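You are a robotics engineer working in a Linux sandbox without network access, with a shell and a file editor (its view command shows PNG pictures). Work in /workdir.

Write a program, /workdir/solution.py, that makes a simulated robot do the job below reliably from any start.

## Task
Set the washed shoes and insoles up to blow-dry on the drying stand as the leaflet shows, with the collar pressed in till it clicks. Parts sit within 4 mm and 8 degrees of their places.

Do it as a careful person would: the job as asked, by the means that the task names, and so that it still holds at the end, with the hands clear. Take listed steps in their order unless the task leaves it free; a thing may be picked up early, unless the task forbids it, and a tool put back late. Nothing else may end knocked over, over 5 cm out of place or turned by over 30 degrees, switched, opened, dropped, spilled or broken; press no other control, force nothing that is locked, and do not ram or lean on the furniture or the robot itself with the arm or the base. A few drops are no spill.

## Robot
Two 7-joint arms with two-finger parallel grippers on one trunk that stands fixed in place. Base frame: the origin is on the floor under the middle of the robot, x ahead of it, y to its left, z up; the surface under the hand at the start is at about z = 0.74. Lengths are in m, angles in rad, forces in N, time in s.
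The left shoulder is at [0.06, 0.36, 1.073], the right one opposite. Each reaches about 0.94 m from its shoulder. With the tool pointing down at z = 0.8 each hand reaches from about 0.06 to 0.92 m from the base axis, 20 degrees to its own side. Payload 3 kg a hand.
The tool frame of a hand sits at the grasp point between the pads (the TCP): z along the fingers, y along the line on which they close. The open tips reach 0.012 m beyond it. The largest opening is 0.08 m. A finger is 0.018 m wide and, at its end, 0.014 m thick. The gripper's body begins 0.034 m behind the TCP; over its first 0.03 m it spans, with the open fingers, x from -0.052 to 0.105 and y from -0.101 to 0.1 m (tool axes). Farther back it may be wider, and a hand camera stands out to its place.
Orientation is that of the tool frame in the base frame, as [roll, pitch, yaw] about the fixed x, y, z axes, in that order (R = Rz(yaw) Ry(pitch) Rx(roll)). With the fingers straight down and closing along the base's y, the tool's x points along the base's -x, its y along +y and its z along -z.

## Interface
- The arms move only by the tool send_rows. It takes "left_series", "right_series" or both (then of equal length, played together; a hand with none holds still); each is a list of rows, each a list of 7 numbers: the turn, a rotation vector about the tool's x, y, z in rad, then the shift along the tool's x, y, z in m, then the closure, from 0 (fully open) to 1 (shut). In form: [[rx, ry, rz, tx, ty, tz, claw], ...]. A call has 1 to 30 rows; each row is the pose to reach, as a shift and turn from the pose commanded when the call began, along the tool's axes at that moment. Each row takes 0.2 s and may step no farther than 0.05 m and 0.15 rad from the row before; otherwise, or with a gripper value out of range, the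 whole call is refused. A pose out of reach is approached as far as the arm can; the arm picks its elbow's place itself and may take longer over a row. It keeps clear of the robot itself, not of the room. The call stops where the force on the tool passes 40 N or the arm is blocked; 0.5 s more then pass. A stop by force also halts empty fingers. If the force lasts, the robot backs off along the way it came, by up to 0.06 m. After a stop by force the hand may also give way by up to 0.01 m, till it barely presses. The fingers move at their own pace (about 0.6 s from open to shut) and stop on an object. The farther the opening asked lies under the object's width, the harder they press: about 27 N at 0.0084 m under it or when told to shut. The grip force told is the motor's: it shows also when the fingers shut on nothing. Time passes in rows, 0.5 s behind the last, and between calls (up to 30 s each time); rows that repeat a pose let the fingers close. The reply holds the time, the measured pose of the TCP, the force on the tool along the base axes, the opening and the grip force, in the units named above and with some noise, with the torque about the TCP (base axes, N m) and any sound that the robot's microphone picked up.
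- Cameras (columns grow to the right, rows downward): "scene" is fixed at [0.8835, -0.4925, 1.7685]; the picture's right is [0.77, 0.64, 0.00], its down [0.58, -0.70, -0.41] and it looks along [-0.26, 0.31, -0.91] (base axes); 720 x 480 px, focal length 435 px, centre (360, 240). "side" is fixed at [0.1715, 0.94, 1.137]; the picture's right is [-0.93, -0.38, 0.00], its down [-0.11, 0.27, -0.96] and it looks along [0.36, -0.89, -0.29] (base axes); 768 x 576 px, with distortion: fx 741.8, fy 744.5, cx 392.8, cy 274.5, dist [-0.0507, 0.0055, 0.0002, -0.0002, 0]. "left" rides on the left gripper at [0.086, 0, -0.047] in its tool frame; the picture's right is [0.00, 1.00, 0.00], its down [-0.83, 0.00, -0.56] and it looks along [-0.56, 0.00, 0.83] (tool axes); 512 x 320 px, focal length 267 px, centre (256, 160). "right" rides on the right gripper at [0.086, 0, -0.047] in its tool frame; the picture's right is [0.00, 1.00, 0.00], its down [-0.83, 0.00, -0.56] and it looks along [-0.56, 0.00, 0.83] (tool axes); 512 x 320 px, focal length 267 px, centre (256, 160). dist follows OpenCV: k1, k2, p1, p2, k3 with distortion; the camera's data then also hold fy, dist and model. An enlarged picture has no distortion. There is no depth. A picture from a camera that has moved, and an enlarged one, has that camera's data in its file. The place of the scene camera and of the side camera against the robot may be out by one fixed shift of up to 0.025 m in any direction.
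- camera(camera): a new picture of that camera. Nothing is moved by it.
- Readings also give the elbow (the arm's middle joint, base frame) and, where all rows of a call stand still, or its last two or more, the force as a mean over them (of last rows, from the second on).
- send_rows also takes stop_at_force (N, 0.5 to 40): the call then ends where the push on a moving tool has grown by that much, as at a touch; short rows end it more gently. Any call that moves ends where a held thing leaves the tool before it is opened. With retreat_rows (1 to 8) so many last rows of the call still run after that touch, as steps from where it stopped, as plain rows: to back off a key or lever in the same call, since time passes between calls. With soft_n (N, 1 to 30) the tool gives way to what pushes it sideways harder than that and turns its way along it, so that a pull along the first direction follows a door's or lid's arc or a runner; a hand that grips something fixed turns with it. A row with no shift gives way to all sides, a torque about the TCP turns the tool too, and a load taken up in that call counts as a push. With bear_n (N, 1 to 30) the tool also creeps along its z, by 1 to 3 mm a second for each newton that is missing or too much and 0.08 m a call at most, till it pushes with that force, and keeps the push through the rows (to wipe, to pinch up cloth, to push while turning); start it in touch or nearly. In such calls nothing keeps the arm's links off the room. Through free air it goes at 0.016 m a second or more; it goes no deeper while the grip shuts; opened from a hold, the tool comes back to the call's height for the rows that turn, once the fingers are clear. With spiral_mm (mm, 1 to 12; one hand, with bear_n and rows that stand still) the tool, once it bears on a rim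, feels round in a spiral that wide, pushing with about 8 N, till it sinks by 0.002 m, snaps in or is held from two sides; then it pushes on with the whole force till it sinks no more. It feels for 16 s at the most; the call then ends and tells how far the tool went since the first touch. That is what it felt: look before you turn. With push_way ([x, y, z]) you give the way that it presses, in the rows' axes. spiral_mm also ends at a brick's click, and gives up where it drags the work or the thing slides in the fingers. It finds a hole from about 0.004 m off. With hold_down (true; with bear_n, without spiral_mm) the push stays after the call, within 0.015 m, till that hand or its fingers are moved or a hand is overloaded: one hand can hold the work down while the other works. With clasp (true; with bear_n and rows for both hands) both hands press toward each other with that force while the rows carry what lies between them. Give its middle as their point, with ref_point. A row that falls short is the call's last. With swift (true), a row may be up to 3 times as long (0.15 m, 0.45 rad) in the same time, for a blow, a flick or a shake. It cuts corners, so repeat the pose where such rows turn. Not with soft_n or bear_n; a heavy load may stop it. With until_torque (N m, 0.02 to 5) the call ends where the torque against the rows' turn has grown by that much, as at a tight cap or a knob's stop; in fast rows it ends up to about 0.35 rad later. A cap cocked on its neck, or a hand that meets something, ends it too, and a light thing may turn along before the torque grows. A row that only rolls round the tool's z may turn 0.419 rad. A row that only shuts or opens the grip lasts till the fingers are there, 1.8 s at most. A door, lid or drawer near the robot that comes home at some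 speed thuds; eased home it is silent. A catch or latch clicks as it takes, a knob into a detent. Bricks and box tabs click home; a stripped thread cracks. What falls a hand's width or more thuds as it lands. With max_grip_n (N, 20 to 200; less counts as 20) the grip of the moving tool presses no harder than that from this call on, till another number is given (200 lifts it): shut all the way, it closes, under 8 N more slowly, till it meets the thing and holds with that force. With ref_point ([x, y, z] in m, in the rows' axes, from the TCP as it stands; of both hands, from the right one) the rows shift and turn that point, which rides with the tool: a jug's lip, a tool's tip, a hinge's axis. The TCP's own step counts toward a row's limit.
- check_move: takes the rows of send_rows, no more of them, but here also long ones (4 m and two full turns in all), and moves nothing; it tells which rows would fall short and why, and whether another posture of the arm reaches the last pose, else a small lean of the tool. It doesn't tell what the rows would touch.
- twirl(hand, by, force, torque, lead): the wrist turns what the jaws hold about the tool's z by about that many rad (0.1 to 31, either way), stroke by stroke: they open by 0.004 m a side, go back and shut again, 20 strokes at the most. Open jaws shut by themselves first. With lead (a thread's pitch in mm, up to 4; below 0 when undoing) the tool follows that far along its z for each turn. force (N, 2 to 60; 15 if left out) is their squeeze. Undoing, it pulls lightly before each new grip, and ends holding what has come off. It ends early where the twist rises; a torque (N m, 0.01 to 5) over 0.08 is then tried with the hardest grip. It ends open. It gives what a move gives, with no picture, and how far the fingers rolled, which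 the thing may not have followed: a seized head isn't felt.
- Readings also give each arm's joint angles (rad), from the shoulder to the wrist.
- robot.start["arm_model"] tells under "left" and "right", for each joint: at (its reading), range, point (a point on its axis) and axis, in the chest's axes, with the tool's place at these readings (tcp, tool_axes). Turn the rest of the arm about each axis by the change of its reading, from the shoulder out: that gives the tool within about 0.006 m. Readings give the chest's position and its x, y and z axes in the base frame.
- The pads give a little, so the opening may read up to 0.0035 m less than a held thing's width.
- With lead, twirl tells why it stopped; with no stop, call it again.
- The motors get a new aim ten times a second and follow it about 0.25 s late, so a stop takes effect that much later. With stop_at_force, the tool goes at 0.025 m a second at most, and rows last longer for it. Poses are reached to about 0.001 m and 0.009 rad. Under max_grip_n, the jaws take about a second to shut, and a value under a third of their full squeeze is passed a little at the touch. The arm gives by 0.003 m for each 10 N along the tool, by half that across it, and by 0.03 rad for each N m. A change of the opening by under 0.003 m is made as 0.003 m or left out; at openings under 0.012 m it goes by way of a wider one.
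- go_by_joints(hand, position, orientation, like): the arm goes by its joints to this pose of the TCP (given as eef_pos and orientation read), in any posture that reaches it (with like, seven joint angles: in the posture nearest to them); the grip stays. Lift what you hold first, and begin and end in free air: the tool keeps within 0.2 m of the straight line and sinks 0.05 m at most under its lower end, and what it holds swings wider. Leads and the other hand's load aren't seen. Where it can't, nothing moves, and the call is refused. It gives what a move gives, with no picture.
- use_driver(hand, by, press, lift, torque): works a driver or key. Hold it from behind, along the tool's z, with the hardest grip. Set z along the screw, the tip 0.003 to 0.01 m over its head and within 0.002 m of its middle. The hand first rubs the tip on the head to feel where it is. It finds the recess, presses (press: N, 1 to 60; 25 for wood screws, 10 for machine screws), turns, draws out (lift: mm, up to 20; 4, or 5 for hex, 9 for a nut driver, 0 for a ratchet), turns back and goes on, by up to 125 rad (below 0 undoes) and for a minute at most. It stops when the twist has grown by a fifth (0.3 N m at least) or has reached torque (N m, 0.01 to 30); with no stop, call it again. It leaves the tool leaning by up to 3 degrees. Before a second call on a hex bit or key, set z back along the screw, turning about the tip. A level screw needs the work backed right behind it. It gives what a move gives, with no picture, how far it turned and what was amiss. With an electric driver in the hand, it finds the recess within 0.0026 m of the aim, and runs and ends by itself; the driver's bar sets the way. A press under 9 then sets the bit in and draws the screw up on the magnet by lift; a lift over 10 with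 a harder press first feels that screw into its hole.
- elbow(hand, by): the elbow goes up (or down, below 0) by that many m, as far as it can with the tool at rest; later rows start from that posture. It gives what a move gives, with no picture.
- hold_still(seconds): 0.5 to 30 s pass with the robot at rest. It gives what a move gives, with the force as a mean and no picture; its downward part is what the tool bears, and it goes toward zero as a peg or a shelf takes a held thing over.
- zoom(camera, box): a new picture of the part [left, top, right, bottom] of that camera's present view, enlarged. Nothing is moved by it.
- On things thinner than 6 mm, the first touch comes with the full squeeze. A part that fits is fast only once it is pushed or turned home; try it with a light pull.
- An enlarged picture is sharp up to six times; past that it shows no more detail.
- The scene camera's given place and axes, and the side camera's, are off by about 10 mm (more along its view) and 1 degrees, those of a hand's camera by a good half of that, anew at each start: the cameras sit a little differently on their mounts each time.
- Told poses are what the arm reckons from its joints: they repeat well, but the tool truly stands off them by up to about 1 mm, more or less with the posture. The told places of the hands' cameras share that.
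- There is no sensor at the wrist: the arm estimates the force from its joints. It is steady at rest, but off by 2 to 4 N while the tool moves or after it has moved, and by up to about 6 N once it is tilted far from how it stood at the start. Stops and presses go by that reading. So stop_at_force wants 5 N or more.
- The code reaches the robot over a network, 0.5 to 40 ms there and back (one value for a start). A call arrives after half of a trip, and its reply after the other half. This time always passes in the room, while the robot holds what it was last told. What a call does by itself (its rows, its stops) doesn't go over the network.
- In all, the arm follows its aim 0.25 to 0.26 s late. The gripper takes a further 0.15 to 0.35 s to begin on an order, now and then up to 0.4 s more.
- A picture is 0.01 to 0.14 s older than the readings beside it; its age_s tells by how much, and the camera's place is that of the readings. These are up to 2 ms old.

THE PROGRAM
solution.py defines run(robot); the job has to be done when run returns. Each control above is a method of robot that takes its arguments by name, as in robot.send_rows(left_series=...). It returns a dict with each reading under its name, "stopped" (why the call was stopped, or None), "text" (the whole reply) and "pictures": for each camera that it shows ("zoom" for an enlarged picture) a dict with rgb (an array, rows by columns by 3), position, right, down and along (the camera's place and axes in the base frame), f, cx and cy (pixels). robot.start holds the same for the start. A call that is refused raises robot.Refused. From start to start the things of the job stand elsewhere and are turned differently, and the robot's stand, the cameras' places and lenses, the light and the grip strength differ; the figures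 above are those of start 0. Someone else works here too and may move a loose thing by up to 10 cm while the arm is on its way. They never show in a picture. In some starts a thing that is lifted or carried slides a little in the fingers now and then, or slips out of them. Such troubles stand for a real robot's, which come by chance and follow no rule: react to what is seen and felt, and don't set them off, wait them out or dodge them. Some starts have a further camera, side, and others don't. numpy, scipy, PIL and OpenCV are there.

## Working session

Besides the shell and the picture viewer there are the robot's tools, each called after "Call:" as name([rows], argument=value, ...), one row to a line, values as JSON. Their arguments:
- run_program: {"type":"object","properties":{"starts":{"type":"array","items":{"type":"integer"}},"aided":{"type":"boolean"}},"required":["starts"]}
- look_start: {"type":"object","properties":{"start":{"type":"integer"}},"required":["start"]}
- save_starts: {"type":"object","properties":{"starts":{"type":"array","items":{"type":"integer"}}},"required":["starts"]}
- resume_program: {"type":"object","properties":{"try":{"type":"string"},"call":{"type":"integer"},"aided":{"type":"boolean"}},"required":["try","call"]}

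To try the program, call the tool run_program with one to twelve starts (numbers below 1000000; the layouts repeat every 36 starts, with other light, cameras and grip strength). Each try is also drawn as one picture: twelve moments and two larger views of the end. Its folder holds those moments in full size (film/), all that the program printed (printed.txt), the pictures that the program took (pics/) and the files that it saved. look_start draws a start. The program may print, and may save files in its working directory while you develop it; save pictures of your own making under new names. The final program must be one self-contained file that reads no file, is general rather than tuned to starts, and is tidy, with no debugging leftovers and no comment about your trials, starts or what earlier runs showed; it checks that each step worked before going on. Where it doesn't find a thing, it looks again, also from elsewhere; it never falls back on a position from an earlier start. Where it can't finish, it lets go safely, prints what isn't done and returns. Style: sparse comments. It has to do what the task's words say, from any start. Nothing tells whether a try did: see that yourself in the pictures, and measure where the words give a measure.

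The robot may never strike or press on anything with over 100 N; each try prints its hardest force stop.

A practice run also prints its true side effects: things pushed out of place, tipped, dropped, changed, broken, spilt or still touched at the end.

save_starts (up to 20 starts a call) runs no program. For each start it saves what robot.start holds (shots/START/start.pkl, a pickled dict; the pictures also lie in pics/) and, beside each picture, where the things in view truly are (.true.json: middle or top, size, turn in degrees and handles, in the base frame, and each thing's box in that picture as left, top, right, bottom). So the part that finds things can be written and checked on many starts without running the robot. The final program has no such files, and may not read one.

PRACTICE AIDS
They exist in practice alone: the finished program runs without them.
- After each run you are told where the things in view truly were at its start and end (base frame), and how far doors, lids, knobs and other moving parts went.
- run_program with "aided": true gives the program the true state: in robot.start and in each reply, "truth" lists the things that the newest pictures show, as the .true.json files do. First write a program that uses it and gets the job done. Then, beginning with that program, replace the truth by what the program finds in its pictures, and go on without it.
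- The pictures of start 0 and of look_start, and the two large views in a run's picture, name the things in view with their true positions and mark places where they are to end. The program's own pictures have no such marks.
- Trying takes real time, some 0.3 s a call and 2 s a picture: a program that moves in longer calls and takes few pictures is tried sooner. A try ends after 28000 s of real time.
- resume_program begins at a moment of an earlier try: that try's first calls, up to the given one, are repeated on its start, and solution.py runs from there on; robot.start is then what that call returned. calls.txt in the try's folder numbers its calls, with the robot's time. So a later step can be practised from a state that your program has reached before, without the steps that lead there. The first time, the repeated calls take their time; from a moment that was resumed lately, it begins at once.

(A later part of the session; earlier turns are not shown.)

```bash
cd /workdir; cat src/d_things.py; cat src/b_arm.py
```

```text
# ---------------------------------------------------------------- the things and how to hold them

class Grasp:
    """A spare grasp serves to pick up what has fallen over, but not to seat it; a close one crowds the camera."""

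    def __init__(self, T, width, play, cost, spare=False):
        self.T, self.width, self.cost, self.spare = T, width, cost, spare
        self.opening, self.close = min(width + 2 * play, WIDE), False


def grasps(point, width, play, pitches=(0,), rolls=(0,), yaws=(0,), frame=np.eye(4), cost=0, per=(15, 15)):
    """Grasps from above in the frame, closing along its y, with the camera on either side."""
    return [Grasp(shift(*point) @ frame @ turn(z=yaw) @ turn(x=roll) @ turn(y=pitch) @ DOWN @ turn(z=flip), width, play,
                  cost + (pitch / per[0]) ** 2 + (roll / per[1]) ** 2)
            for yaw, roll, pitch, flip in itertools.product(yaws, rolls, pitches, (0, 180))]


def around(point, width, frame=np.eye(4), backs=(0,), pitches=range(0, 360, 15), yaws=(0,), cost=3):
    """Spare grasps from all round the closing line, with the pads drawn back by these amounts."""
    return [Grasp(g.T @ shift(z=-back), width, 9, cost + back / 3, True)
            for g in grasps(point, width, 9, pitches, yaws=yaws, frame=frame) for back in backs]


class Kind:
    """cue is the colour that gives a thing away, and needs the least score of a sighting."""

    def __init__(self, name, count, mesh, cue, needs, candidates=(), spins=1, rests=(np.eye(4),), trust=1):
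        self.name, self.count, self.mesh, self.cue, self.rests, self.trust = name, count, mesh, cue, rests, trust
        self.needs, self.marks, self.alike, self.reversals = needs, mesh.marks(cue), [np.eye(4)], []
        self.round, self.candidates = spins > 4, candidates
        self.twins = np.array([turn(z=360 * k / spins) for k in range(spins)])
        for grasp in candidates:
            grasp.close = length(mesh.cloud - apply(grasp.T, CAMERA[:3, 3])).min() < 38
            grasp.cost += 1.5 * grasp.close

    @functools.cache
    def holds(self, spare=False):
        """The grasps that leave room for the thing itself, with or without the spare ones."""
        return [g for g in self.candidates if g.spare <= spare and self.admits(g.T, g.opening)]

    def admits(self, T, opening):
        return all(hand_gap(apply(inv(T @ shift(z=-back)), self.mesh.cloud), opening) > 1.2 for back in (0, 8, 20))

    def misfit(self, A, B):
        """Distance of the middles (mm) and angle (degrees) between two poses.

        Turns that don't show are left out, and an insole's lean in its slot counts for little.
        """
        angle = min(apart(A, B @ twin)[1] for twin in self.twins)
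        if self.round:
            angle = np.degrees(np.arccos(min(dot(A[:3, 2], B[:3, 2]), 1)))
        offset = apply(inv(B) @ A, self.mesh.centre) - self.mesh.centre
        return length(offset * (1, 0.4 if self is INSOLE else 1, 1)), angle

    def differ(self, A, B):
        distance, angle = self.misfit(A, B)
        return distance > 6 or angle > 12


class Thing:
    def __init__(self, kind, T):
        self.kind, self.mesh, self.T = kind, kind.mesh, T

    @property
    def middle(self):
        return apply(self.T, self.mesh.centre)

    @property
    def level(self):
        """The upright frame at the thing's origin that heads the way its x does."""
        return shift(*self.T[:3, 3]) @ turn(z=heading_of(self.T))

    @property
    def on_edge(self):
        return self.kind is INSOLE and self.T[2, 2] > 0.95

    @property
    def spread(self):
        """How it may be off where it rests."""
        if self.on_edge:
            return np.array([30, 30, 0, 0.15, 0, 0.5])
        if self.kind is DRYER or max(dot(self.T[2, :3], rest[2, :3]) for rest in self.kind.rests) < 0.9999:
            return LOOSE
        return SLIDING * (1, 1, 1, 1, 1, not self.kind.round)


def span(limit, step):
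    return np.arange(-limit, limit + 1, step)


STAND = Kind('stand', 1, stand_mesh(), 't', 0.9)
LEAFLET = Kind('leaflet', 1, leaflet_mesh(), 'c', 0.65, trust=0.02)
RACK = Kind('insole rack', 1, rack_mesh(), 'd', 0.65, spins=2)
HOLDER = Kind('dryer holder', 1, holder_mesh(), 'd', 0.8, spins=4)
SHOE = Kind('shoe', 2, shoe_mesh(), 'g', 0.8,
            grasps((14, 0, 40), 51.5, 10, span(30, 15), span(10, 10), per=(15, 6))
            + around((-35, 0, 16), 66) + around((-50, 0, 18), 36, turn(x=90)), trust=0.2)
INSOLE = Kind('insole', 2, insole_mesh(), 'n', 0.7,
              [g for x, z in ((30, 48), (10, 39), (-15, 34), (-35, 33))
               for rise in (0, 10) for g in grasps((x, 0, z + rise), 4, 8, span(30, 15), cost=(x / 20) ** 2 + rise)]
              + [g for x in (-45, -30) for g in around((x, 0, 20.6), 41.2, turn(x=90), (6, 11.3), (0, 180))]
              + around((-15, 0, 20), 4, backs=(12,), pitches=range(45, 316, 15)) + around((62, 0, 42), 4),
              rests=(shift(z=1.95) @ turn(x=90), shift(z=1.95) @ turn(x=-90)))
JOINER = Kind('joiner', 2, joiner_mesh(), 'k', 0.95,
              grasps((0, 0, 53), 20, 9, span(45, 5), per=(10, 10))
              + [g for z, width in ((53, 20), (31, 29), (9, 20))
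                 for g in around((0, 0, z), width, backs=(0, 6), pitches=range(30, 181, 15))]
              + around((0, 0, 31), 62, turn(x=90), (0, 4), (0,), cost=10), spins=24)
SPOUT = Kind('spout', 2, spout_mesh(), 'b', 0.85,
             grasps((17, 0, 47), 22, 9, span(45, 15), span(40, 10), per=(10, 10))
             + around((37.5, 0, 20), 28, backs=(6,), pitches=span(45, 15), yaws=(-30, 0, 30))
             + around((37.5, 0, 12), 28, turn(z=90), (0, 6)) + around((-40.6, 0, 18), 22, turn(z=90), (0, 6))
             + around((-20, 0, 46), 22, turn(x=90), (0, 6)) + around((-20, 0, 46), 22))
CARTRIDGE = Kind('cartridge', 1, cartridge_mesh(), 'l', 0.95,
                 grasps((0, 0, 22), 5.8, 8, span(20, 10), per=(10, 10))
                 + around((0, 0, 22), 5.8, pitches=span(45, 15))
                 + around((0, 0, 22), 19.6, pitches=span(45, 15), yaws=(90,))
                 + [g for back, pitches in ((10.3, (0,)), (12.8, (-15, 15)), (15.3, (-30, 30)))
                    for g in around((0, 0, 3), 44.2, backs=(back,), pitches=pitches, yaws=range(0, 180, 20))]
                 + around((0, 0, 3), 44.2, backs=(0, 8), pitches=range(60, 301, 20), yaws=range(0, 180, 20)), spins=2)
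COLLAR = Kind('collar', 1, collar_mesh(), 'o', 0.95,
              grasps((0, 0, 30), 56, 9, span(45, 15), per=(10, 10))
              + around((0, 0, 24), 56, backs=(0, 8), pitches=range(45, 181, 15)), spins=24)
DRYER = Kind('dryer', 1, dryer_mesh(), 'p', 0.9,
             grasps((0, 0, 112), 56.4, 10, span(45, 15), span(30, 15), yaws=(-20, 0, 20), per=(15, 8))
             + [g for side in (-1, 1) for rise in (0, -15, -30, -45) for yaw in span(20, 10)
                for g in grasps((0, 0, 65), 51.5, 9, (side * (90 - rise),), frame=turn(z=90 + yaw), per=(90, 90),
                                cost=(yaw / 12) ** 2 + (rise / 20) ** 2)]
             + [g for z, width in ((65, 51.5), (112, 56.4)) for side in (-90, 90) for g in around(
                 (0, 0, z), width, turn(z=90), (7,), side + span(45, 15), span(27, 9))]
             + [g for roll in (-110, -90, -70, 70, 90, 110)
                for g in around((75, 0, 97), 34.5, turn(x=roll, y=-3.75), (0, 6), span(45, 15), cost=12)]
             + around((0, 0, 15), 40, backs=(0, 6), pitches=range(60, 181, 20), yaws=range(0, 360, 30), cost=20),
             rests=(shift(z=19.5) @ turn(84.9, 6.1), shift(z=19.5) @ turn(-84.9, 6.1)))
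CARTRIDGE.alike = [turn(z=yaw) for yaw in range(0, 180, 30)]
DRYER.alike = [turn(z=yaw) for yaw in (0, -6, 6, -12, 12, -20, 20, -30, 30)]
SPOUT.alike = [shift(37.5) @ turn(z=yaw) @ shift(-37.5) for yaw in (0, -10, 10)]
SPOUT.reversals = [shift(-3.1) @ turn(z=180)]
LEAFLET.alike = [shift(x, y) for x in span(20, 20) for y in span(16, 16)]
RACK.alike = [shift(y=y) @ turn(z=yaw) for y in (-4, 0, 4) for yaw in (-3, 0, 3)]
KINDS = (LEAFLET, STAND, HOLDER, RACK, SHOE, INSOLE, SPOUT, CARTRIDGE, COLLAR, DRYER, JOINER)


class Seat:
    """A place for a kind of thing on a base.

    depth is how far the thing sinks in, push how hard it is pressed home and sag how it settles when let go.
    """

    def __init__(self, kind, x, y, z, depth=0, push=0, leeway=(3.4, 7), sag=np.eye(4)):
        self.kind, self.local, self.depth, self.push, self.sag = kind, shift(x, y, z), depth, push, sag
        self.leeway = np.array(leeway)


DROOP = shift(37.5, 0, -8.6) @ turn(y=-4) @ shift(-37.5, 0, 8.6)
LIST = shift(20) @ turn(y=1.8) @ shift(-20)
STEPS = [[Seat(SHOE, -60, y, 12, leeway=(2.3, 2.5)) for y in (-44, 44)],
         [Seat(INSOLE, -60.3, y, 12, 20, leeway=(2.2, 10)) for y in (-102.4, 102.4)],
         [Seat(JOINER, 68, y, 18, 24, 10) for y in (-44, 44)],
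         [Seat(SPOUT, 30.5, y, 56, 24, 10, (2.2, 1.6), DROOP) for y in (-44, 44)],
         [Seat(CARTRIDGE, 132, 0, 18, 24, 6, (3, 5))],
         [Seat(COLLAR, 132, 0, 34, 8, 25)],
         [Seat(DRYER, 132, 0, 46, 28, 8, (3.2, 3), LIST)]]
SEATS = [seat for seats in STEPS for seat in seats]
COVERS = dict(zip(STEPS[2] + STEPS[4], STEPS[3] + STEPS[5]))
IN_HOLDER = Seat(DRYER, 0, 0, 7, 29, sag=LIST)
IN_COLLAR = Seat(DRYER, 132, 0, 46, 28, sag=LIST)
IN_RACK = [Seat(INSOLE, -3, y, 10, 20) for y in (-20, 20)]
SPINS = np.array([turn(z=yaw) for yaw in range(0, 360, 15)])


# ---------------------------------------------------------------- arms

SHOULDER = {'left': np.array([60, 360, 333.0]), 'right': np.array([60, -360, 333.0])}
CAMERA = pose(np.transpose([[0, 1, 0], [-0.8271, 0, -0.5621], [-0.5621, 0, 0.8271]]), (86, 0, -47))
WIDE = 80


def posture(side, T):
    """Joint angles with the elbow up for tool poses T, with the wrist, the elbow and the wrist's distance."""
    x, z = T[..., :3, 0], T[..., :3, 2]
    wrist = hub = T[..., :3, 3] - 207 * z
    for _ in range(6):
        line = wrist - SHOULDER[side]
        way, span = unit(line), np.clip(length(line), 200, 719.3)
        left = unit(np.cross(UP, way))
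        above = np.cross(way, left)
        dip = np.arccos((span ** 2 + 392.8 ** 2 - 326.6 ** 2) / (2 * span * 392.8)) + 0.2116
        forearm = way * np.cos(dip)[..., None] - above * np.sin(dip)[..., None]
        bend = np.cross(forearm, z)
        bent_back = (dot(bend, left) < 0) & (dot(forearm, z) > 0.88)
        hinge = bend * np.where(bent_back, -1, 1)[..., None] + 0.15 * left
        hinge = unit(hinge - z * dot(hinge, z)[..., None])
        out = np.cross(z, hinge)
        wrist = hub - 88 * out
    rise = np.arccos((span ** 2 + 326.6 ** 2 - 392.8 ** 2) / (2 * span * 326.6))
    elbow = SHOULDER[side] + 326.6 * (way * np.cos(rise)[..., None] + above * np.sin(rise)[..., None])
    sign = 1 if side == 'right' else -1
    joints = np.stack([sign * np.arctan2(way[..., 1], way[..., 0]), np.arccos(way[..., 2]) - rise - 0.2554, 0 * dip,
                       dip + rise + 0.2554, sign * np.arctan2(dot(hinge, np.cross(forearm, left)), dot(hinge, left)),
                       np.arctan2(dot(forearm, out), dot(forearm, z)),
                       wrap(sign * np.arctan2(dot(x, hinge), -dot(x, out)) + 0.785) - 0.785], -1)
    return joints, wrist, elbow, length(wrist - SHOULDER[side])


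def excess(value, easy, scale):
    return (np.maximum(value - easy, 0) / scale) ** 2


def strain(side, T):
    """How awkward the tool poses are for the arm: 0 is easy, inf is out of reach."""
    joints, wrist, _, span = posture(side, T)
    across, roll, bend, spin = joints[..., 0], abs(joints[..., 4]), joints[..., 5], abs(joints[..., 6] + 0.785)
    cost = (excess(span, 690, 14) + excess(spin, 2.1, 0.3) + excess(280, wrist[..., 0], 25) + excess(across, 0.95, 0.1)
            + 0.1 * spin + 0.5 * roll ** 2)
    fine = (span < 715) & (span > 270) & (wrist[..., 0] > 200) & (across < 1.25)
    return np.where(fine & (spin < 2.7) & (roll < 2.1) & (bend > -0.35) & (bend < 2.8), cost, np.inf)


def sweep(side, A, B):
    """Poses on the straight line from A to B that turn the hand the way its joints would."""
    ends = np.array([A, B])
    joints = posture(side, ends)[0]
    joints[:, ::2] *= 1 if side == 'right' else -1

    def blend(pair, steps):
        return np.linspace(pair[0], pair[1], steps + 1)

    def turns(steps):
        q = blend(joints, steps)
        R = Rotation.from_euler('ZY', np.c_[q[:, 0], q[:, 1] + q[:, 3]]) * Rotation.from_euler('ZYZ', q[:, 4:])
        errors = (R[[0, -1]].inv() * Rotation.from_matrix(ends[:, :3, :3])).as_rotvec()
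        return R * Rotation.from_rotvec(blend(errors, steps))

    R = turns(20)
    steps = int(max(apart(A, B)[0] / 35, 20 * (R[:-1].inv() * R[1:]).magnitude().max() / 0.125)) + 1
    return list(map(pose, turns(steps).as_matrix(), blend(ends[:, :3, 3], steps)))[1:]


def hand_boxes(opening):
    """The hand as boxes (low and high corner) in the tool frame; the fingers come first."""
    g = opening / 2
    finger = [((-9, g, -7), (9, g + 13.5, 12)), ((-10, g + 2, -17), (10, g + 19, -7)),
              ((-10.5, g + 3, -34), (10.5, g + 26, -17))]
    other = [((a[0], -b[1], a[2]), (b[0], -a[1], b[2])) for a, b in finger]
    return np.array([*finger, *other, ((-20, -101, -55), (20, 101, -34)), ((-32, -103, -100), (32, 103, -55)),
                     ((-53, -19, -82), (-20, 19, -43)), ((20, -24, -100), (112, 24, -35)),
                     ((-55, -55, -290), (55, 55, -100))], float)


def hand_corners(opening):
    boxes = hand_boxes(opening)
    return np.vstack([boxes[:, pick, (0, 1, 2)] for pick in itertools.product((0, 1), repeat=3)])


@functools.cache
def hand_mesh(opening):
    """The hand without its wrist, in the tool frame."""
    return Mesh(*[block(*(low + high)[:2] / 2, *(high - low)[:2] / 2, (low[2], high[2]), 'w')
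                  for low, high in hand_boxes(opening)[:-1]])


def hand_gap(points, opening):
    """The least distance, up to 30 mm, from the hand to points given in the tool frame."""
    points = points[(points[:, 2] < 42) & (points[:, 2] > -320) & (abs(points[:, 1]) < 133)
                    & (abs(points[:, 0] - 28) < 114)]
    gap = 30.0
    for low, high in hand_boxes(opening):
        outside = np.maximum(low - points, points - high)
        outside = outside[outside.max(1) < gap]
        if len(outside):
            gap = min(gap, (length(np.maximum(outside, 0)) + np.minimum(outside.max(1), 0)).min())
    return gap


class Arm:
    """grip is the tool's pose in the frame of the held thing; seen is the same as the hand's camera makes it out.

    width is the gap at which the fingers first held it.
    unsure tells that the other hand should look at it too, and strange that this hand did not recognise it.
    """

    def __init__(self, robot, side, sounds):
        self.robot, self.side, self.sounds, self.partner = robot, side, sounds, None
        self.mount, self.white, self.opening = np.eye(4), None, WIDE
        self.held = self.grasp = self.grip = self.seen = self.width = None
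        self.unsure = self.strange = False
        self.read(robot.start)

    def read(self, reply, lost=False):
        side = self.side
        self.T = pose(Rotation.from_euler('xyz', reply[side + '_orientation']).as_matrix(),
                      1000 * np.array(reply[side + '_eef_pos']) - TABLE)
        self.gap = 1000 * reply[side + '_finger_gap']
        self.force = np.array(reply[side + '_contact_force'])
        self.joints = np.array(reply[side + '_joint angles'])
        if self.held:
            self.held.T = self.T @ inv(self.grip)
            if lost or not self.grips(self.grasp):
                thing, self.held = self.held, None
                raise Slip(f'the {thing.kind.name} slipped out of the fingers', thing)

    def play(self, poses, **options):
        """Runs through up to 30 poses and returns the reply."""
        steps = [untwist(inv(self.T) @ T) for T in poses[:30]]
        rows = [[*map(float, six[3:]), *map(float, six[:3] / 1000), 1 - self.opening / WIDE] for six in steps]
        reply = self.robot.send_rows(**{self.side + '_series': rows}, **options)
        self.sounds += re.findall(r'\b(snap|pop)\b', reply['text'])
        self.read(reply, 'left the tool' in (reply['stopped'] or ''))
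        self.partner.read(reply)
        return reply

    def follow(self, poses):
        """Runs through the poses and raises Mishap if that is cut short."""
        for start in range(0, len(poses), 26):
            part = poses[start:start + 26]
            stopped = self.play(between(self.T, part[0], 45, 8) + part[1:])['stopped']
            if stopped or np.greater(apart(self.T, part[-1]), (24, 10)).any():
                raise Mishap(f'the {self.side} arm did not get there: {stopped or "out of reach"}')

    def line(self, T, step=20):
        self.follow(between(self.T, T, step, 6))

    def settle(self, T):
        for _ in range(3):
            distance, angle = apart(self.T, T)
            if distance < 0.3 and angle < 0.2:
                break
            self.follow(between(self.T, T, 10, 3) + [T])

    def feel(self, T, force, step=4):
        """Moves slowly towards T and tells whether it met something on the way."""
        return bool(self.play(between(self.T, T, step, 3), stop_at_force=force)['stopped'])

    def open(self, opening):
        self.opening = float(np.clip(opening, 0, WIDE))
        self.play([self.T] * 3)

    @property
    def load(self):
        """Points on the held thing, in the tool frame."""
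        return apply(inv(self.grip), self.held.mesh.cloud[::3]) if self.held else None

    def grips(self, grasp):
        return self.gap > max(1.2, 0.7 * grasp.width - 2)

    def unwind(self):
        """Brings the elbow, which drifts as the hand moves, back up."""
        with contextlib.suppress(self.robot.Refused):
            self.read(self.robot.go_by_joints(
                hand=self.side, position=((self.T[:3, 3] + TABLE) / 1000).tolist(),
                orientation=Rotation.from_matrix(self.T[:3, :3]).as_euler('xyz').tolist(),
                like=posture(self.side, self.T)[0].tolist()))

    def picture(self, thing=None, margin=15):
        """A picture of the hand's camera, enlarged to the thing if one is given."""
        if thing is not None:
            points = apply(inv(self.T @ self.mount @ CAMERA) @ thing.T, thing.mesh.vertices)
            depth = np.maximum(points[:, 2:], 20)
            pixels = np.clip(points[:, :2] / depth * 266.7, (-256, -160), (256, 160))
            low, high = pixels.min(0), pixels.max(0)
            half = max(((high - low) / 2 + margin * 266.7 / depth.mean()) / (1.6, 1)) * np.array([1.6, 1])
            if half[1] < 130:
                half = np.maximum(half, (64, 40))
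                middle = np.clip((low + high) / 2 + (256, 160), half, (512, 320) - half)
                reply = self.robot.zoom(camera=self.side, box=np.r_[middle - half, middle + half].tolist())
                return View(self, reply['pictures']['zoom'])
        return View(self, self.robot.camera(camera=self.side)['pictures'][self.side])
```

```bash
cd /workdir; grep -nE "plan |MISHAP|Error|Stuck" runs/068_start223/log.txt | cut -c1-160 | head -60; tail -3 runs/068_start223/printed.txt
```

```text
28:[63 101s] plan shoe 14.4 1 Stop
53:[103 151s] plan shoe 14.9 1 Stop
69:[130 178s] plan shoe 14.4 1 Stop
86:[164 215s] plan insole 38.7 1 Stop
109:[205 268s] plan insole 43.8 1 Stop
131:[248 320s] plan joiner 12.4 1 Stop
150:[287 366s] plan joiner 12.0 1 Stop
169:[318 401s] plan spout 13.1 1 Stop
188:[351 438s] plan spout 12.1 1 Stop
207:[385 477s] plan cartridge 33.9 1 Stop
225:[419 516s] plan collar 12.1 1 Stop
244:[453 554s] plan dryer 29.7 2 Stop
260:[493 615s] plan dryer 12.2 1 Stop
307:[552 699s] plan spout 18.7 1 Stop
315:[570 728s] MISHAP the spout has turned too far in the fingers
316:[570 728s] plan spout 35.6 2 InHand
338:[611 788s] plan joiner inf 0 []
340:[611 788s] MISHAP there is no way to bring the joiner to its place
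Not in place: joiner, spout, spout
sho 1.5/-1/0 sho 1.1/0/0 ins 2.8/0/5 ins 2.7/0/5 joi 1.1/0/2 joi 18.1/0/13 spo 3.5/1/4 spo 89.1/1/4 car 0.8/0/0 col 0.5/0/0 dry 2.0/0/2
real 577 robot 1040 calls 740 q3 0.81
```

```bash
cd /workdir; sed -n 185,206p runs/068_start223/log.txt | cut -c1-190; echo ...; sed -n 276,345p runs/068_start223/log.txt | cut -c1-190; cat src/z_dev.py | head -170
```

```text
[350 438s]  fit stand 1 q 0.94 [752.5  18.4  -0.    0.   -0.  -91.4] moved 0.2 0.1
[351 438s]  fit spout 1 q 0.90 [796.4 -11.8  53.4   0.   -4.  -91.9] moved 1.0 0.5
[351 438s] placed [-0.8  0.6  0.1 -0.  -0.  -0.5] [1.1 0.5] truth-est [ 1.2 -0.4  0.1] tilt 4/4
[351 438s] plan spout 12.1 1 Stop
[351 438s] TAKE right spout grasp [  17.    0.   47.    0.    0. -180.] opening 40 tool [ 685.4 -346.    47.    -0.     0.     2.4]
[354 442s]  fit spout 1 q 0.88 [ 702.2 -345.4   -0.     0.    -0.  -177.3] moved 0.2 0.3
[356 444s]  fit spout 1 q 0.87 [ 702.  -345.3   -0.     0.    -0.  -177.4] moved 0.2 0.1
[362 452s]   open right 0 -> gap 20.5 F [-1.3 -0.7 -0.3] q [ 0.07  0.66 -0.05  1.9   0.05  0.58 -0.06]
[363 452s]  grip spout q 0.83 delta [-0.1  0.  -0.  -0.1  0.2  0.1]
[363 452s] PUT [707.8 -11.1  56.    0.   -0.  -91.4] tool [707.4 -28.1 103.1  -0.    0.   88.6] F [-1.3 -0.7 -0.3]
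[367 458s]  fit stand 1 q 0.91 [752.5  18.3  -0.    0.   -0.  -91.5] moved 0.0 0.1
[368 458s] regrip 0.84 0.84 [ 0.3  0.  -0.4  0.1 -0.3  0.2]
[373 463s]  fit stand 1 q 0.93 [752.7  18.6  -0.    0.   -0.  -91.5] moved 0.4 0.0
[374 463s] regrip 0.84 0.84 [ 0.4  0.  -0.6  0.1 -0.4  0.2]
[380 472s]   rows {'stop_at_force': 7} F [ 0.2 -0.3  0.7] gap 0.0205 STOP stopped in row 6 (right hand): FORCE []
[380 472s] touch: left -0.4
[381 474s]   rows {'bear_n': 10} F [-1.9 -0.4 10.3] gap 0.0205 STOP  []
[381 474s] put: left -0.7
[382 475s]   open right 32.5 -> gap 32.6 F [-0.1 -1.1 -0.3] q [ 0.27  0.85  0.26  1.41 -0.26  0.92 -0.94]
[384 477s]  fit stand 1 q 0.95 [752.6  18.6  -0.    0.   -0.  -91.5] moved 0.2 0.1
[385 477s]  fit spout 1 q 0.89 [708.1 -10.1  53.4   0.   -4.  -91.5] moved 0.3 0.1
[385 477s] placed [-0.2  0.3  0.  -0.  -0.  -0.1] [0.3 0.1] truth-est [ 1.  -0.1  0.1] tilt 4/4
...
[509 639s] PUT [ 749.3 -113.3   46.     0.    -0.   -91.4] tool [ 749.6 -112.5  157.3   -0.2    0.5   68.3] F [ 2.1 -0.8 -0.9]
[513 646s]  fit stand 1 q 0.87 [753.   19.1  -0.    0.   -0.  -91.4] moved 0.6 0.0
[514 646s] regrip 0.58 0.88 [ 0.4  0.2  0.2 -0.1 -2.1  1.3]
[514 646s] ADOPT
[519 651s]  fit stand 1 q 0.92 [753.2  19.   -0.    0.   -0.  -91.4] moved 0.4 0.0
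[520 651s] regrip 0.89 0.89 [-0.1 -0.1  0.1  0.3  0.1  0. ]
[526 660s]   rows {'stop_at_force': 7} F [-0.1 -1.6 -1.3] gap 0.0553 STOP stopped in row 7 (right hand): FORCE []
[526 660s] touch: left 2.0
[527 662s]   rows {'bear_n': 8} F [-3.8 -3.1  3.7] gap 0.0553 STOP  []
[527 662s] put: left 1.9
[528 664s]   open right 67.3 -> gap 67.3 F [ 0.4 -1.6 -0.4] q [ 0.28  0.78  0.1   1.34 -0.12  1.05 -0.8 ]
[530 666s]  fit stand 1 q 0.91 [752.7  19.   -0.    0.   -0.  -91.4] moved 0.5 0.1
[531 666s]  fit dryer 1 q 0.86 [ 748.8 -113.9   46.6    0.     1.8  -91.3] moved 1.2 0.1
[531 666s] placed [ 1.1 -0.8  0.  -0.   0.   0.1] [1.3 0.1] truth-est [-0.7  0.2  0.1] tilt 2/2
[540 680s]  fit stand 3 q 0.83 [752.8  19.4  -0.    0.   -0.  -91.4] moved 0.4 0.0
[540 680s]  fit dryer holder 3 q 1.00 [ 839.4 -238.1    0.    -0.     0.    90.3] moved 1.2 0.2
[540 680s]  fit shoe 2 q 0.90 [799.1  77.6  12.    0.   -0.  -91.8] moved 0.6 0.9
[540 680s]  fit spout 3 q 0.86 [707.1 -10.4  53.7  -0.4  -4.6 -89.5] moved 1.7 2.0
[540 680s]  fit spout 3 q 0.89 [797.2 -12.3  53.5  -0.4  -5.1 -93. ] moved 1.6 1.7
[540 680s]  fit collar 3 q 0.97 [ 749.8 -113.1   34.    -0.     0.    73.6] moved 0.2 0.0
[540 680s]  fit dryer 3 q 0.90 [ 749.7 -113.    47.     0.4    2.   -91.2] moved 1.2 0.4
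[543 688s]   unwind right None [ 0.94  0.63 -0.44  1.55  0.18  0.96  0.68] -> [ 0.59  0.59 -0.    1.55 -0.13  0.96  0.86] off 0.6
[551 699s]   unwind right None [ 0.17  0.81  0.37  1.19 -0.29  1.2  -1.03] -> [ 0.39  0.78  0.02  1.19 -0.02  1.18 -1.15] off 0.2
[552 699s]  fit stand 3 q 0.86 [752.2  18.2  -0.    0.   -0.  -91.4] moved 1.3 0.0
[552 699s]  fit shoe 3 q 0.88 [799.2  77.4  12.    0.   -0.  -91.1] moved 1.2 0.7
[552 699s]  fit shoe 3 q 0.83 [710.8  80.1  12.    0.   -0.  -92.1] moved 0.7 0.0
[552 699s]  fit insole 3 q 0.83 [857.   76.2  12.    4.9  -0.  -91.4] moved 0.7 0.6
[552 699s]  fit insole 3 q 0.95 [652.5  79.2  12.    5.1   0.  -91.3] moved 1.4 0.7
[552 699s]  fit spout 3 q 0.89 [707.2 -10.8  53.9   0.5  -4.5 -89.9] moved 1.1 1.0
[552 699s]  fit spout 3 q 0.87 [796.9 -12.8  53.7  -0.3  -4.7 -93.3] moved 0.8 0.5
[552 699s]  fit collar 2 q 0.94 [ 749.5 -113.7   34.    -0.     0.    73.6] moved 0.5 0.0
[552 699s] plan spout 18.7 1 Stop
[556 709s] TAKE left spout grasp [17.  0. 47. 10.  0.  0.] opening 40 tool [796.3 -25.8 102.    9.7  -4.7 -93.3]
[559 718s]   unwind left None [ 0.22  0.84  0.36  1.24 -0.34  0.93 -1.  ] -> [ 0.46  0.81  0.    1.25 -0.    0.91 -1.15] off 0.5
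[561 718s]  fit spout 1 q 0.97 [796.9 -13.1  53.7  -0.3  -4.7 -93.2] moved 0.3 0.0
[563 720s]  fit spout 1 q 0.95 [797.1 -13.2  53.7  -0.3  -4.7 -93.4] moved 0.2 0.2
[569 728s]   open left 0 -> gap 20.2 F [-1.2  0.2  1.3] q [ 0.47  1.17  0.02  0.84 -0.01  0.94 -1.14]
[570 728s]  grip spout q 1.00 delta [-0.7  0.2 -0.4 -0.3 -0.1 -0.2]
[570 728s] PUT [795.4 -13.3  56.    0.   -0.  -91.4] tool [795.  -29.6 102.3   9.7   0.1 -91.6] F [-1.2  0.2  1.3]
[570 728s] MISHAP the spout has turned too far in the fingers
[570 728s] plan spout 35.6 2 InHand
[570 728s] PUT [ 510. -135.    0.    0.    0. -120.] tool [ 501.8 -149.2   46.3    9.7    0.1 -120.2] F [-1.2  0.2  1.3]
[574 736s] TRUTH off pipe joiner 18.0 [790. -47.  66.] 11.0 13
[574 736s] regrip 0.96 0.97 [-0.4  0.1  0.4  0.6  0.1  0. ]
[576 740s]   unwind right None [ 0.34 -0.25 -0.38  2.28 -0.02  1.19  0.81] -> [-0.08 -0.23  0.    2.28  0.08  1.19  0.73] off 0.2
[581 747s] across spout 0.85 [ 0.1  0.  -0.5  0.   0.3  0. ] truth-est [-0.1 -0.  -0.6] tilt 1/0
[586 754s] regrip 0.95 0.95 [-0.3  0.   0.1  0.7 -0.   0. ]
[587 754s] across spout 0.81 [ 0.2  0.  -0.2  0.   0.3  0. ] truth-est [-0.1 -0.2 -0.4] tilt 0/0
[592 760s] touch: left 0.4
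[592 760s] put: left 0.4
[593 762s]   open left 32.2 -> gap 32.0 F [-1.3  0.5  1.8] q [ 0.78  0.74  0.08  1.81 -0.25  0.43 -1.05]
[596 764s]  fit spout 2 q 0.83 [ 509.9 -135.2   -0.    -0.    -0.  -120.3] moved 0.2 0.3
[599 771s]   unwind left None [ 0.21 -0.61 -0.36  2.55 -0.24  1.16 -1.61] -> [-0.17 -0.56 -0.02  2.56 -0.03  1.13 -1.79] off 0.7
[611 788s]  fit stand 3 q 0.86 [752.6  18.3  -0.    0.   -0.  -91.3] moved 0.4 0.0
[611 788s]  fit shoe 3 q 0.87 [799.6  78.2  12.    0.   -0.  -91.4] moved 0.6 0.4
[611 788s]  fit shoe 3 q 0.82 [711.3  80.4  12.    0.   -0.  -91.9] moved 0.2 0.0
[611 788s]  fit insole 3 q 0.83 [857.6  76.6  12.    4.9  -0.  -91.4] moved 0.3 0.1
[611 788s]  fit insole 3 q 0.95 [653.   79.5  12.    5.1   0.  -91.2] moved 0.3 0.0
[611 788s]  fit spout 3 q 0.85 [707.2 -10.6  54.1   0.3  -4.4 -89.2] moved 0.5 0.6
[611 788s]  fit collar 2 q 0.93 [ 750.  -113.5   34.    -0.     0.    73.7] moved 0.1 0.0
[611 788s]  fit joiner 3 q 0.53 [ 793.2  -49.5   18.     0.    -0.  -151.3] moved 2.3 0.0
[611 788s] FLIP
[611 788s] plan joiner inf 0 []
[611 788s] ASIDE joiner [789. -50.  49.] inf 0
[611 788s] MISHAP there is no way to bring the joiner to its place
[621 834s]   unwind right None [-0.12  0.74  0.38  1.33 -0.06  1.07 -1.38] -> [ 0.15  0.71  0.01  1.32  0.22  1.09 -1.51] off 0.4
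[622 834s]  fit stand 3 q 0.82 [752.5  18.8  -0.    0.   -0.  -91.3] moved 0.5 0.0
[622 834s]  fit dryer holder 2 q 0.98 [ 839.  -239.     0.    -0.     0.    90.2] moved 1.0 0.1
[622 834s]  fit shoe 3 q 0.85 [799.5  77.4  12.    0.   -0.  -91. ] moved 1.3 0.4
[622 834s]  fit shoe 2 q 0.88 [710.9  80.3  12.    0.   -0.  -91.6] moved 0.8 0.3


# ---------------------------------------------------------------- development only
import pickle, time, traceback, warnings; warnings.filterwarnings('ignore')
np.set_printoptions(suppress=True, precision=2, linewidth=200)
NAMES = {'drying stand': STAND, 'leaflet': LEAFLET, 'wooden insole holder': RACK, 'wooden dryer holder': HOLDER,
         'washed green shoe': SHOE, 'washed insole': INSOLE, 'pipe joiner': JOINER, 'air spout': SPOUT,
         'scent cartridge': CARTRIDGE, 'dryer collar': COLLAR, 'travel hair dryer': DRYER}
FUMBLE = []
DEV = dict(n=0, t=0, truth={}, views=[])
LOG = open('log.txt', 'w') if __name__ != 'solution' else None
def log(*a): print('[%d %.0fs]' % (DEV['n'], DEV['t']), *a, file=LOG, flush=True)
def six(T):
    return np.r_[T[:3, 3], Rotation.from_matrix(T[:3, :3]).as_euler('xyz', degrees=True)].round(1)
def truth_of(thing):
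    c = [(np.array(t['centre']) * 1000 - TABLE, t) for t in DEV.get('now') or [] if NAMES.get(t['name']) is thing.kind]
    if not c: return ''
    p, t = min(c, key=lambda c: length(c[0] - thing.middle))
    return 'truth-est %s tilt %s/%.0f' % (((p - thing.middle) @ thing.T[:3, :3]).round(1), t['tilt'], np.degrees(np.arccos(min(1, thing.T[2, 2]))))
class Spy:
    def __init__(s, robot):
        s.robot, s.start, s.Refused = robot, robot.start, robot.Refused
        s.note(robot.start)
    def note(s, r):
        DEV['t'] = r.get('time', DEV['t'])
        if r.get('truth') and r.get('pictures'):
            job = DEV.get('job')
            for t in r['truth']:
                c = np.array(t['centre']) * 1000 - TABLE
                mine = [length(th.middle - c) for th in job.all(NAMES.get(t['name']))] if job else []
                key = (t['name'], tuple(c.round(-1)))
                if mine and min(mine) > 8 and key not in DEV['truth']:
                    DEV['truth'][key] = 1; log('TRUTH off', t['name'], round(min(mine), 1), c, t['yaw'], t['tilt'])
            DEV['now'] = r['truth']; DEV.setdefault('alltruth', []).extend(r['truth'])
    def __getattr__(s, name):
        def call(**kw):
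            DEV['n'] += 1
            try: r = getattr(s.robot, name)(**kw)
            except s.Refused as e: log('REFUSED', name, str(e)[:200]); raise
            s.note(r)
            opts = {k: v for k, v in kw.items() if 'series' not in k}
            if name == 'send_rows':
                side = 'left' if 'left_series' in kw else 'right'
                snd = [l for l in r['text'].split('\n') if 'sound' in l.lower() or 'heard' in l.lower()]
                if 'spiral_mm' in kw: log('  SPIRAL', [l for l in r['text'].split('\n') if not l.startswith(('left', 'right', 'time', 'chest', 'truth'))][:4])
                if r['stopped'] or 'bear_n' in kw or snd:
                    log('  rows', {k: v for k, v in opts.items() if k != 'push_way'}, 'F', np.array(r[side + '_contact_force']), 'gap', r[side + '_finger_gap'], 'STOP', (r['stopped'] or '').replace('the force on the tool changed by as much as was asked; the commanded pose now lies on the row', 'FORCE#').split('#')[0][:250], snd)
                if not r['stopped'] and 'short' in r['text']: log('  SHORT', [l[:300] for l in r['text'].split('\n') if 'short' in l])
                if False:
                    DEV['shown'] = 1; log({k: v for k, v in r.items() if k not in ('truth', 'pictures', 'arm_model') and 'left' not in k and 'right' not in k and k != 'text'}); log(r['text'][:300])
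            if name == 'elbow': log('  elbow', kw['hand'], r['stopped'], DEV.get('q' + kw['hand']), '->', np.array(r[kw['hand'] + '_joint angles']), r['text'][:100].split('\n')[0])
            if name == 'go_by_joints':
                log('  unwind', kw['hand'], r['stopped'], DEV.get('q' + kw['hand']), '->', np.array(r[kw['hand'] + '_joint angles']), 'off %.1f' % length(1e3 * (np.array(r[kw['hand'] + '_eef_pos']) - kw['position'])))
            for sd in SIDES:
                if sd + '_joint angles' in r:
                    DEV['q' + sd] = q = np.array(r[sd + '_joint angles']); DEV['drift'] = max(DEV.get('drift', 0), abs(q[2]))
            return r
        return call
_fit = fit
def fit(thing, views, others, reaches, spread, frame=None):
    before = thing.T.copy()
    q = _fit(thing, views, others, reaches, spread, frame)
    if reaches is not NARROWING: return q
    quiet = frame is not None and (spread[0] == 9 or any(a.held is thing and a.seen is not None for a in DEV['job'].arms.values()))
    if quiet and q < DEV.get(('q', DEV['n']), 0): return q
    DEV['q', DEV['n']] = q
    if frame is None:
        key = ('f', DEV['n'], id(thing))
        if q < DEV.get(key, -1) + 0.05: return q
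        DEV[key] = q
    if frame is None: log(' fit', thing.kind.name, len(views), 'q %.2f' % q, six(thing.T), 'moved %.1f %.1f' % apart(before, thing.T))
    elif not quiet: log(' grip', thing.kind.name, 'q %.2f' % q, 'delta', six(inv(frame) @ thing.T @ inv(before) @ frame))
    if len(views) == 1:
        v = views[0]; im = cv2.convertScaleAbs(v.rgb[..., ::-1], alpha=1.2)
        for u in v.project(v.outline(thing, others)[0])[0]: cv2.circle(im, tuple(int(x) for x in (u - 0.5) * 16), 8, (0, 0, 255), -1, cv2.LINE_AA, 4)
        cv2.imwrite('fit_%03d_%s.jpg' % (DEV['n'], thing.kind.name[:6].strip()), im)
    return q
_cal = calibrate
def calibrate(arms, things, views, reaches):
    t0 = time.process_time(); before = [t.T.copy() for t in things]
    _cal(arms, things, views, reaches)
    log('mounts', {a.side: np.r_[a.mount[:3, 3], np.degrees(untwist(a.mount)[3:])] for a in arms}, 'cpu %.1f' % (time.process_time() - t0))
    for t, b in zip(things, before):
      if max(apart(b, t.T)) > 2.5: log('   ', t.kind.name, six(t.T), 'moved %.1f %.1f' % apart(b, t.T))
_pic = Arm.picture
def picture(s, *a):
    v = _pic(s, *a); job = DEV['job']
    DEV['views'].append(dict(n=DEV['n'], side=s.side, T=s.T, gap=s.gap, mount=s.mount, white=s.white, f=v.f, cx=v.centre[0], cy=v.centre[1],
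                             png=cv2.imencode('.png', v.rgb)[1].tobytes(), truth=DEV.get('now'),
                             things=[(t.kind.name, t.T.copy(), t is s.held) for t in job.things]))
    return v
Arm.picture = picture
_init = Job.__init__
def init(s, robot):
    _init(s, robot); DEV['job'] = s
Job.__init__ = init
_open = Arm.open
def open_(s, o):
    _open(s, o); log('  open', s.side, round(o, 1), '-> gap', round(s.gap, 1), 'F', s.force, 'q', s.joints)
Arm.open = open_
_take = Job.take
def take(s, arm, thing, where, grasp, opening):
    log('TAKE', arm.side, thing.kind.name, 'grasp', six(grasp.T @ DOWN), 'opening', opening, 'tool', six(where @ grasp.T @ DOWN))
    return _take(s, arm, thing, where, grasp, opening)
Job.take = take
_put = Job.put
def put(s, arm, stop, where, opening):
    log('PUT', six(where), 'tool', six(where @ arm.grip @ DOWN), 'F', arm.force)
    th = arm.held
    if th.kind.name in FUMBLE and stop.seat in SEATS:
        FUMBLE.remove(th.kind.name); rng = np.random.default_rng(int(1e3 * abs(th.T[0, 3])))
        s.lift(arm); room = s.room(th)
        for k in range(300):
            spot = np.r_[th.middle[:2] + rng.uniform() * (s.stand.middle - th.middle)[:2] + rng.normal(size=2) * (30 + k / 2), 0]
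            R = twist(np.r_[0, 0, 0, unit(np.r_[rng.normal(size=2), 0]) * np.radians(rng.uniform(35, 70))]) @ pose(th.T[:3, :3], 0)
            R[:3, 3] = spot - R[:3, :3] @ th.mesh.centre; R[2, 3] += 45 - th.mesh.lowest(R)
            if s.table.holds(spot, 110) and spot[0] < 830 and room.to_things([spot + 15 * UP], 200) > th.mesh.radius + 10 and room.toll(arm.side, R @ arm.grip, 80, 80) < 3 and strain(arm.side, R @ arm.grip) < 3: break
        s.go(arm, R @ arm.grip); arm.held = None; arm.open(80); arm.line(arm.T @ shift(z=-60))
        raise Slip('FUMBLED ' + th.kind.name, th)
    if th.kind.name + '+' in FUMBLE and stop.seat in SEATS:
        FUMBLE.remove(th.kind.name + '+'); a = np.random.default_rng(int(1e3 * abs(th.T[0, 3]))).uniform(0, 6.28)
        where = shift(2.8 * np.cos(a), 2.8 * np.sin(a)) @ where; log('SKEW', (inv(stop.base.T) @ where)[:2, 3] - stop.seat.local[:2, 3])
    _put(s, arm, stop, where, opening)
Job.put = put
_release = Placing.release
def release(s, opening):
    _release(s, opening)
    if s.seat:
        H = s.frame @ s.seat.local @ s.seat.sag
        log('placed', six(inv(H) @ s.thing.T), np.round(s.thing.kind.misfit(s.thing.T, H), 1), truth_of(s.thing))
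Placing.release = release
_finish = Job.finish
def finish(s):
    _finish(s)
    for seat in SEATS if s.all(STAND) else ():
        t = s.sitter(seat, (30, 40)); log('END', seat.kind.name, t and np.round(seat.kind.misfit(t.T, s.stand.T @ seat.local @ seat.sag), 1))
Job.finish = finish
_run = run
def run(robot):
    t0 = time.time()
    try: _run(Spy(robot))
    except Exception: log(traceback.format_exc()); print(traceback.format_exc()[-120:])
    if 'truth' in robot.start:
        T = {}
        for t in robot.camera(camera='scene')['truth'] + DEV.get('now', []): T.setdefault((t['name'], tuple(t['centre'])), t)
        T = list(T.values()); st = [t for t in T if NAMES[t['name']] is STAND]; out = []
        if st:
            c0 = np.array(st[0]['centre']) * 1000 - TABLE - (0, 0, 21); yaw = st[0]['yaw']
            for mine in DEV['job'].all(STAND):
                c0 = c0 + np.clip(mine.T[:3, 3] - c0, -0.3, 0.3); yaw += np.clip((heading_of(mine.T) - yaw + 180) % 360 - 180, -0.5, 0.5)
            B = shift(*c0) @ turn(z=yaw)
            for seat in SEATS:
                H = B @ seat.local; want = apply(H, seat.kind.mesh.centre)
                c = [(length(np.array(t['centre']) * 1000 - TABLE - want), k) for k, t in enumerate(T) if NAMES[t['name']] is seat.kind]
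                if c:
                    d, k = min(c); t = T[k]; n = 180 if seat.kind is CARTRIDGE else 360
                    dy = 0 if seat.kind.round else (t['yaw'] - st[0]['yaw'] + n / 2) % n - n / 2
                    out.append('%s %.1f/%d/%d' % (seat.kind.name[:3], d, dy, t['tilt']))
                    log('TRUE', seat.kind.name, ((np.array(t['centre']) * 1000 - TABLE - want) @ B[:3, :3]).round(1), dy, t['tilt'])
                else: out.append(seat.kind.name[:3] + ' ?')
        print(' '.join(out)); log('TRUE', ' '.join(out))
    pickle.dump(DEV['views'], open('views.pkl', 'wb'))
    print('real %.0f robot %.0f calls %d q3 %.2f' % (time.time() - t0, DEV['t'], DEV['n'], DEV['drift']))
```

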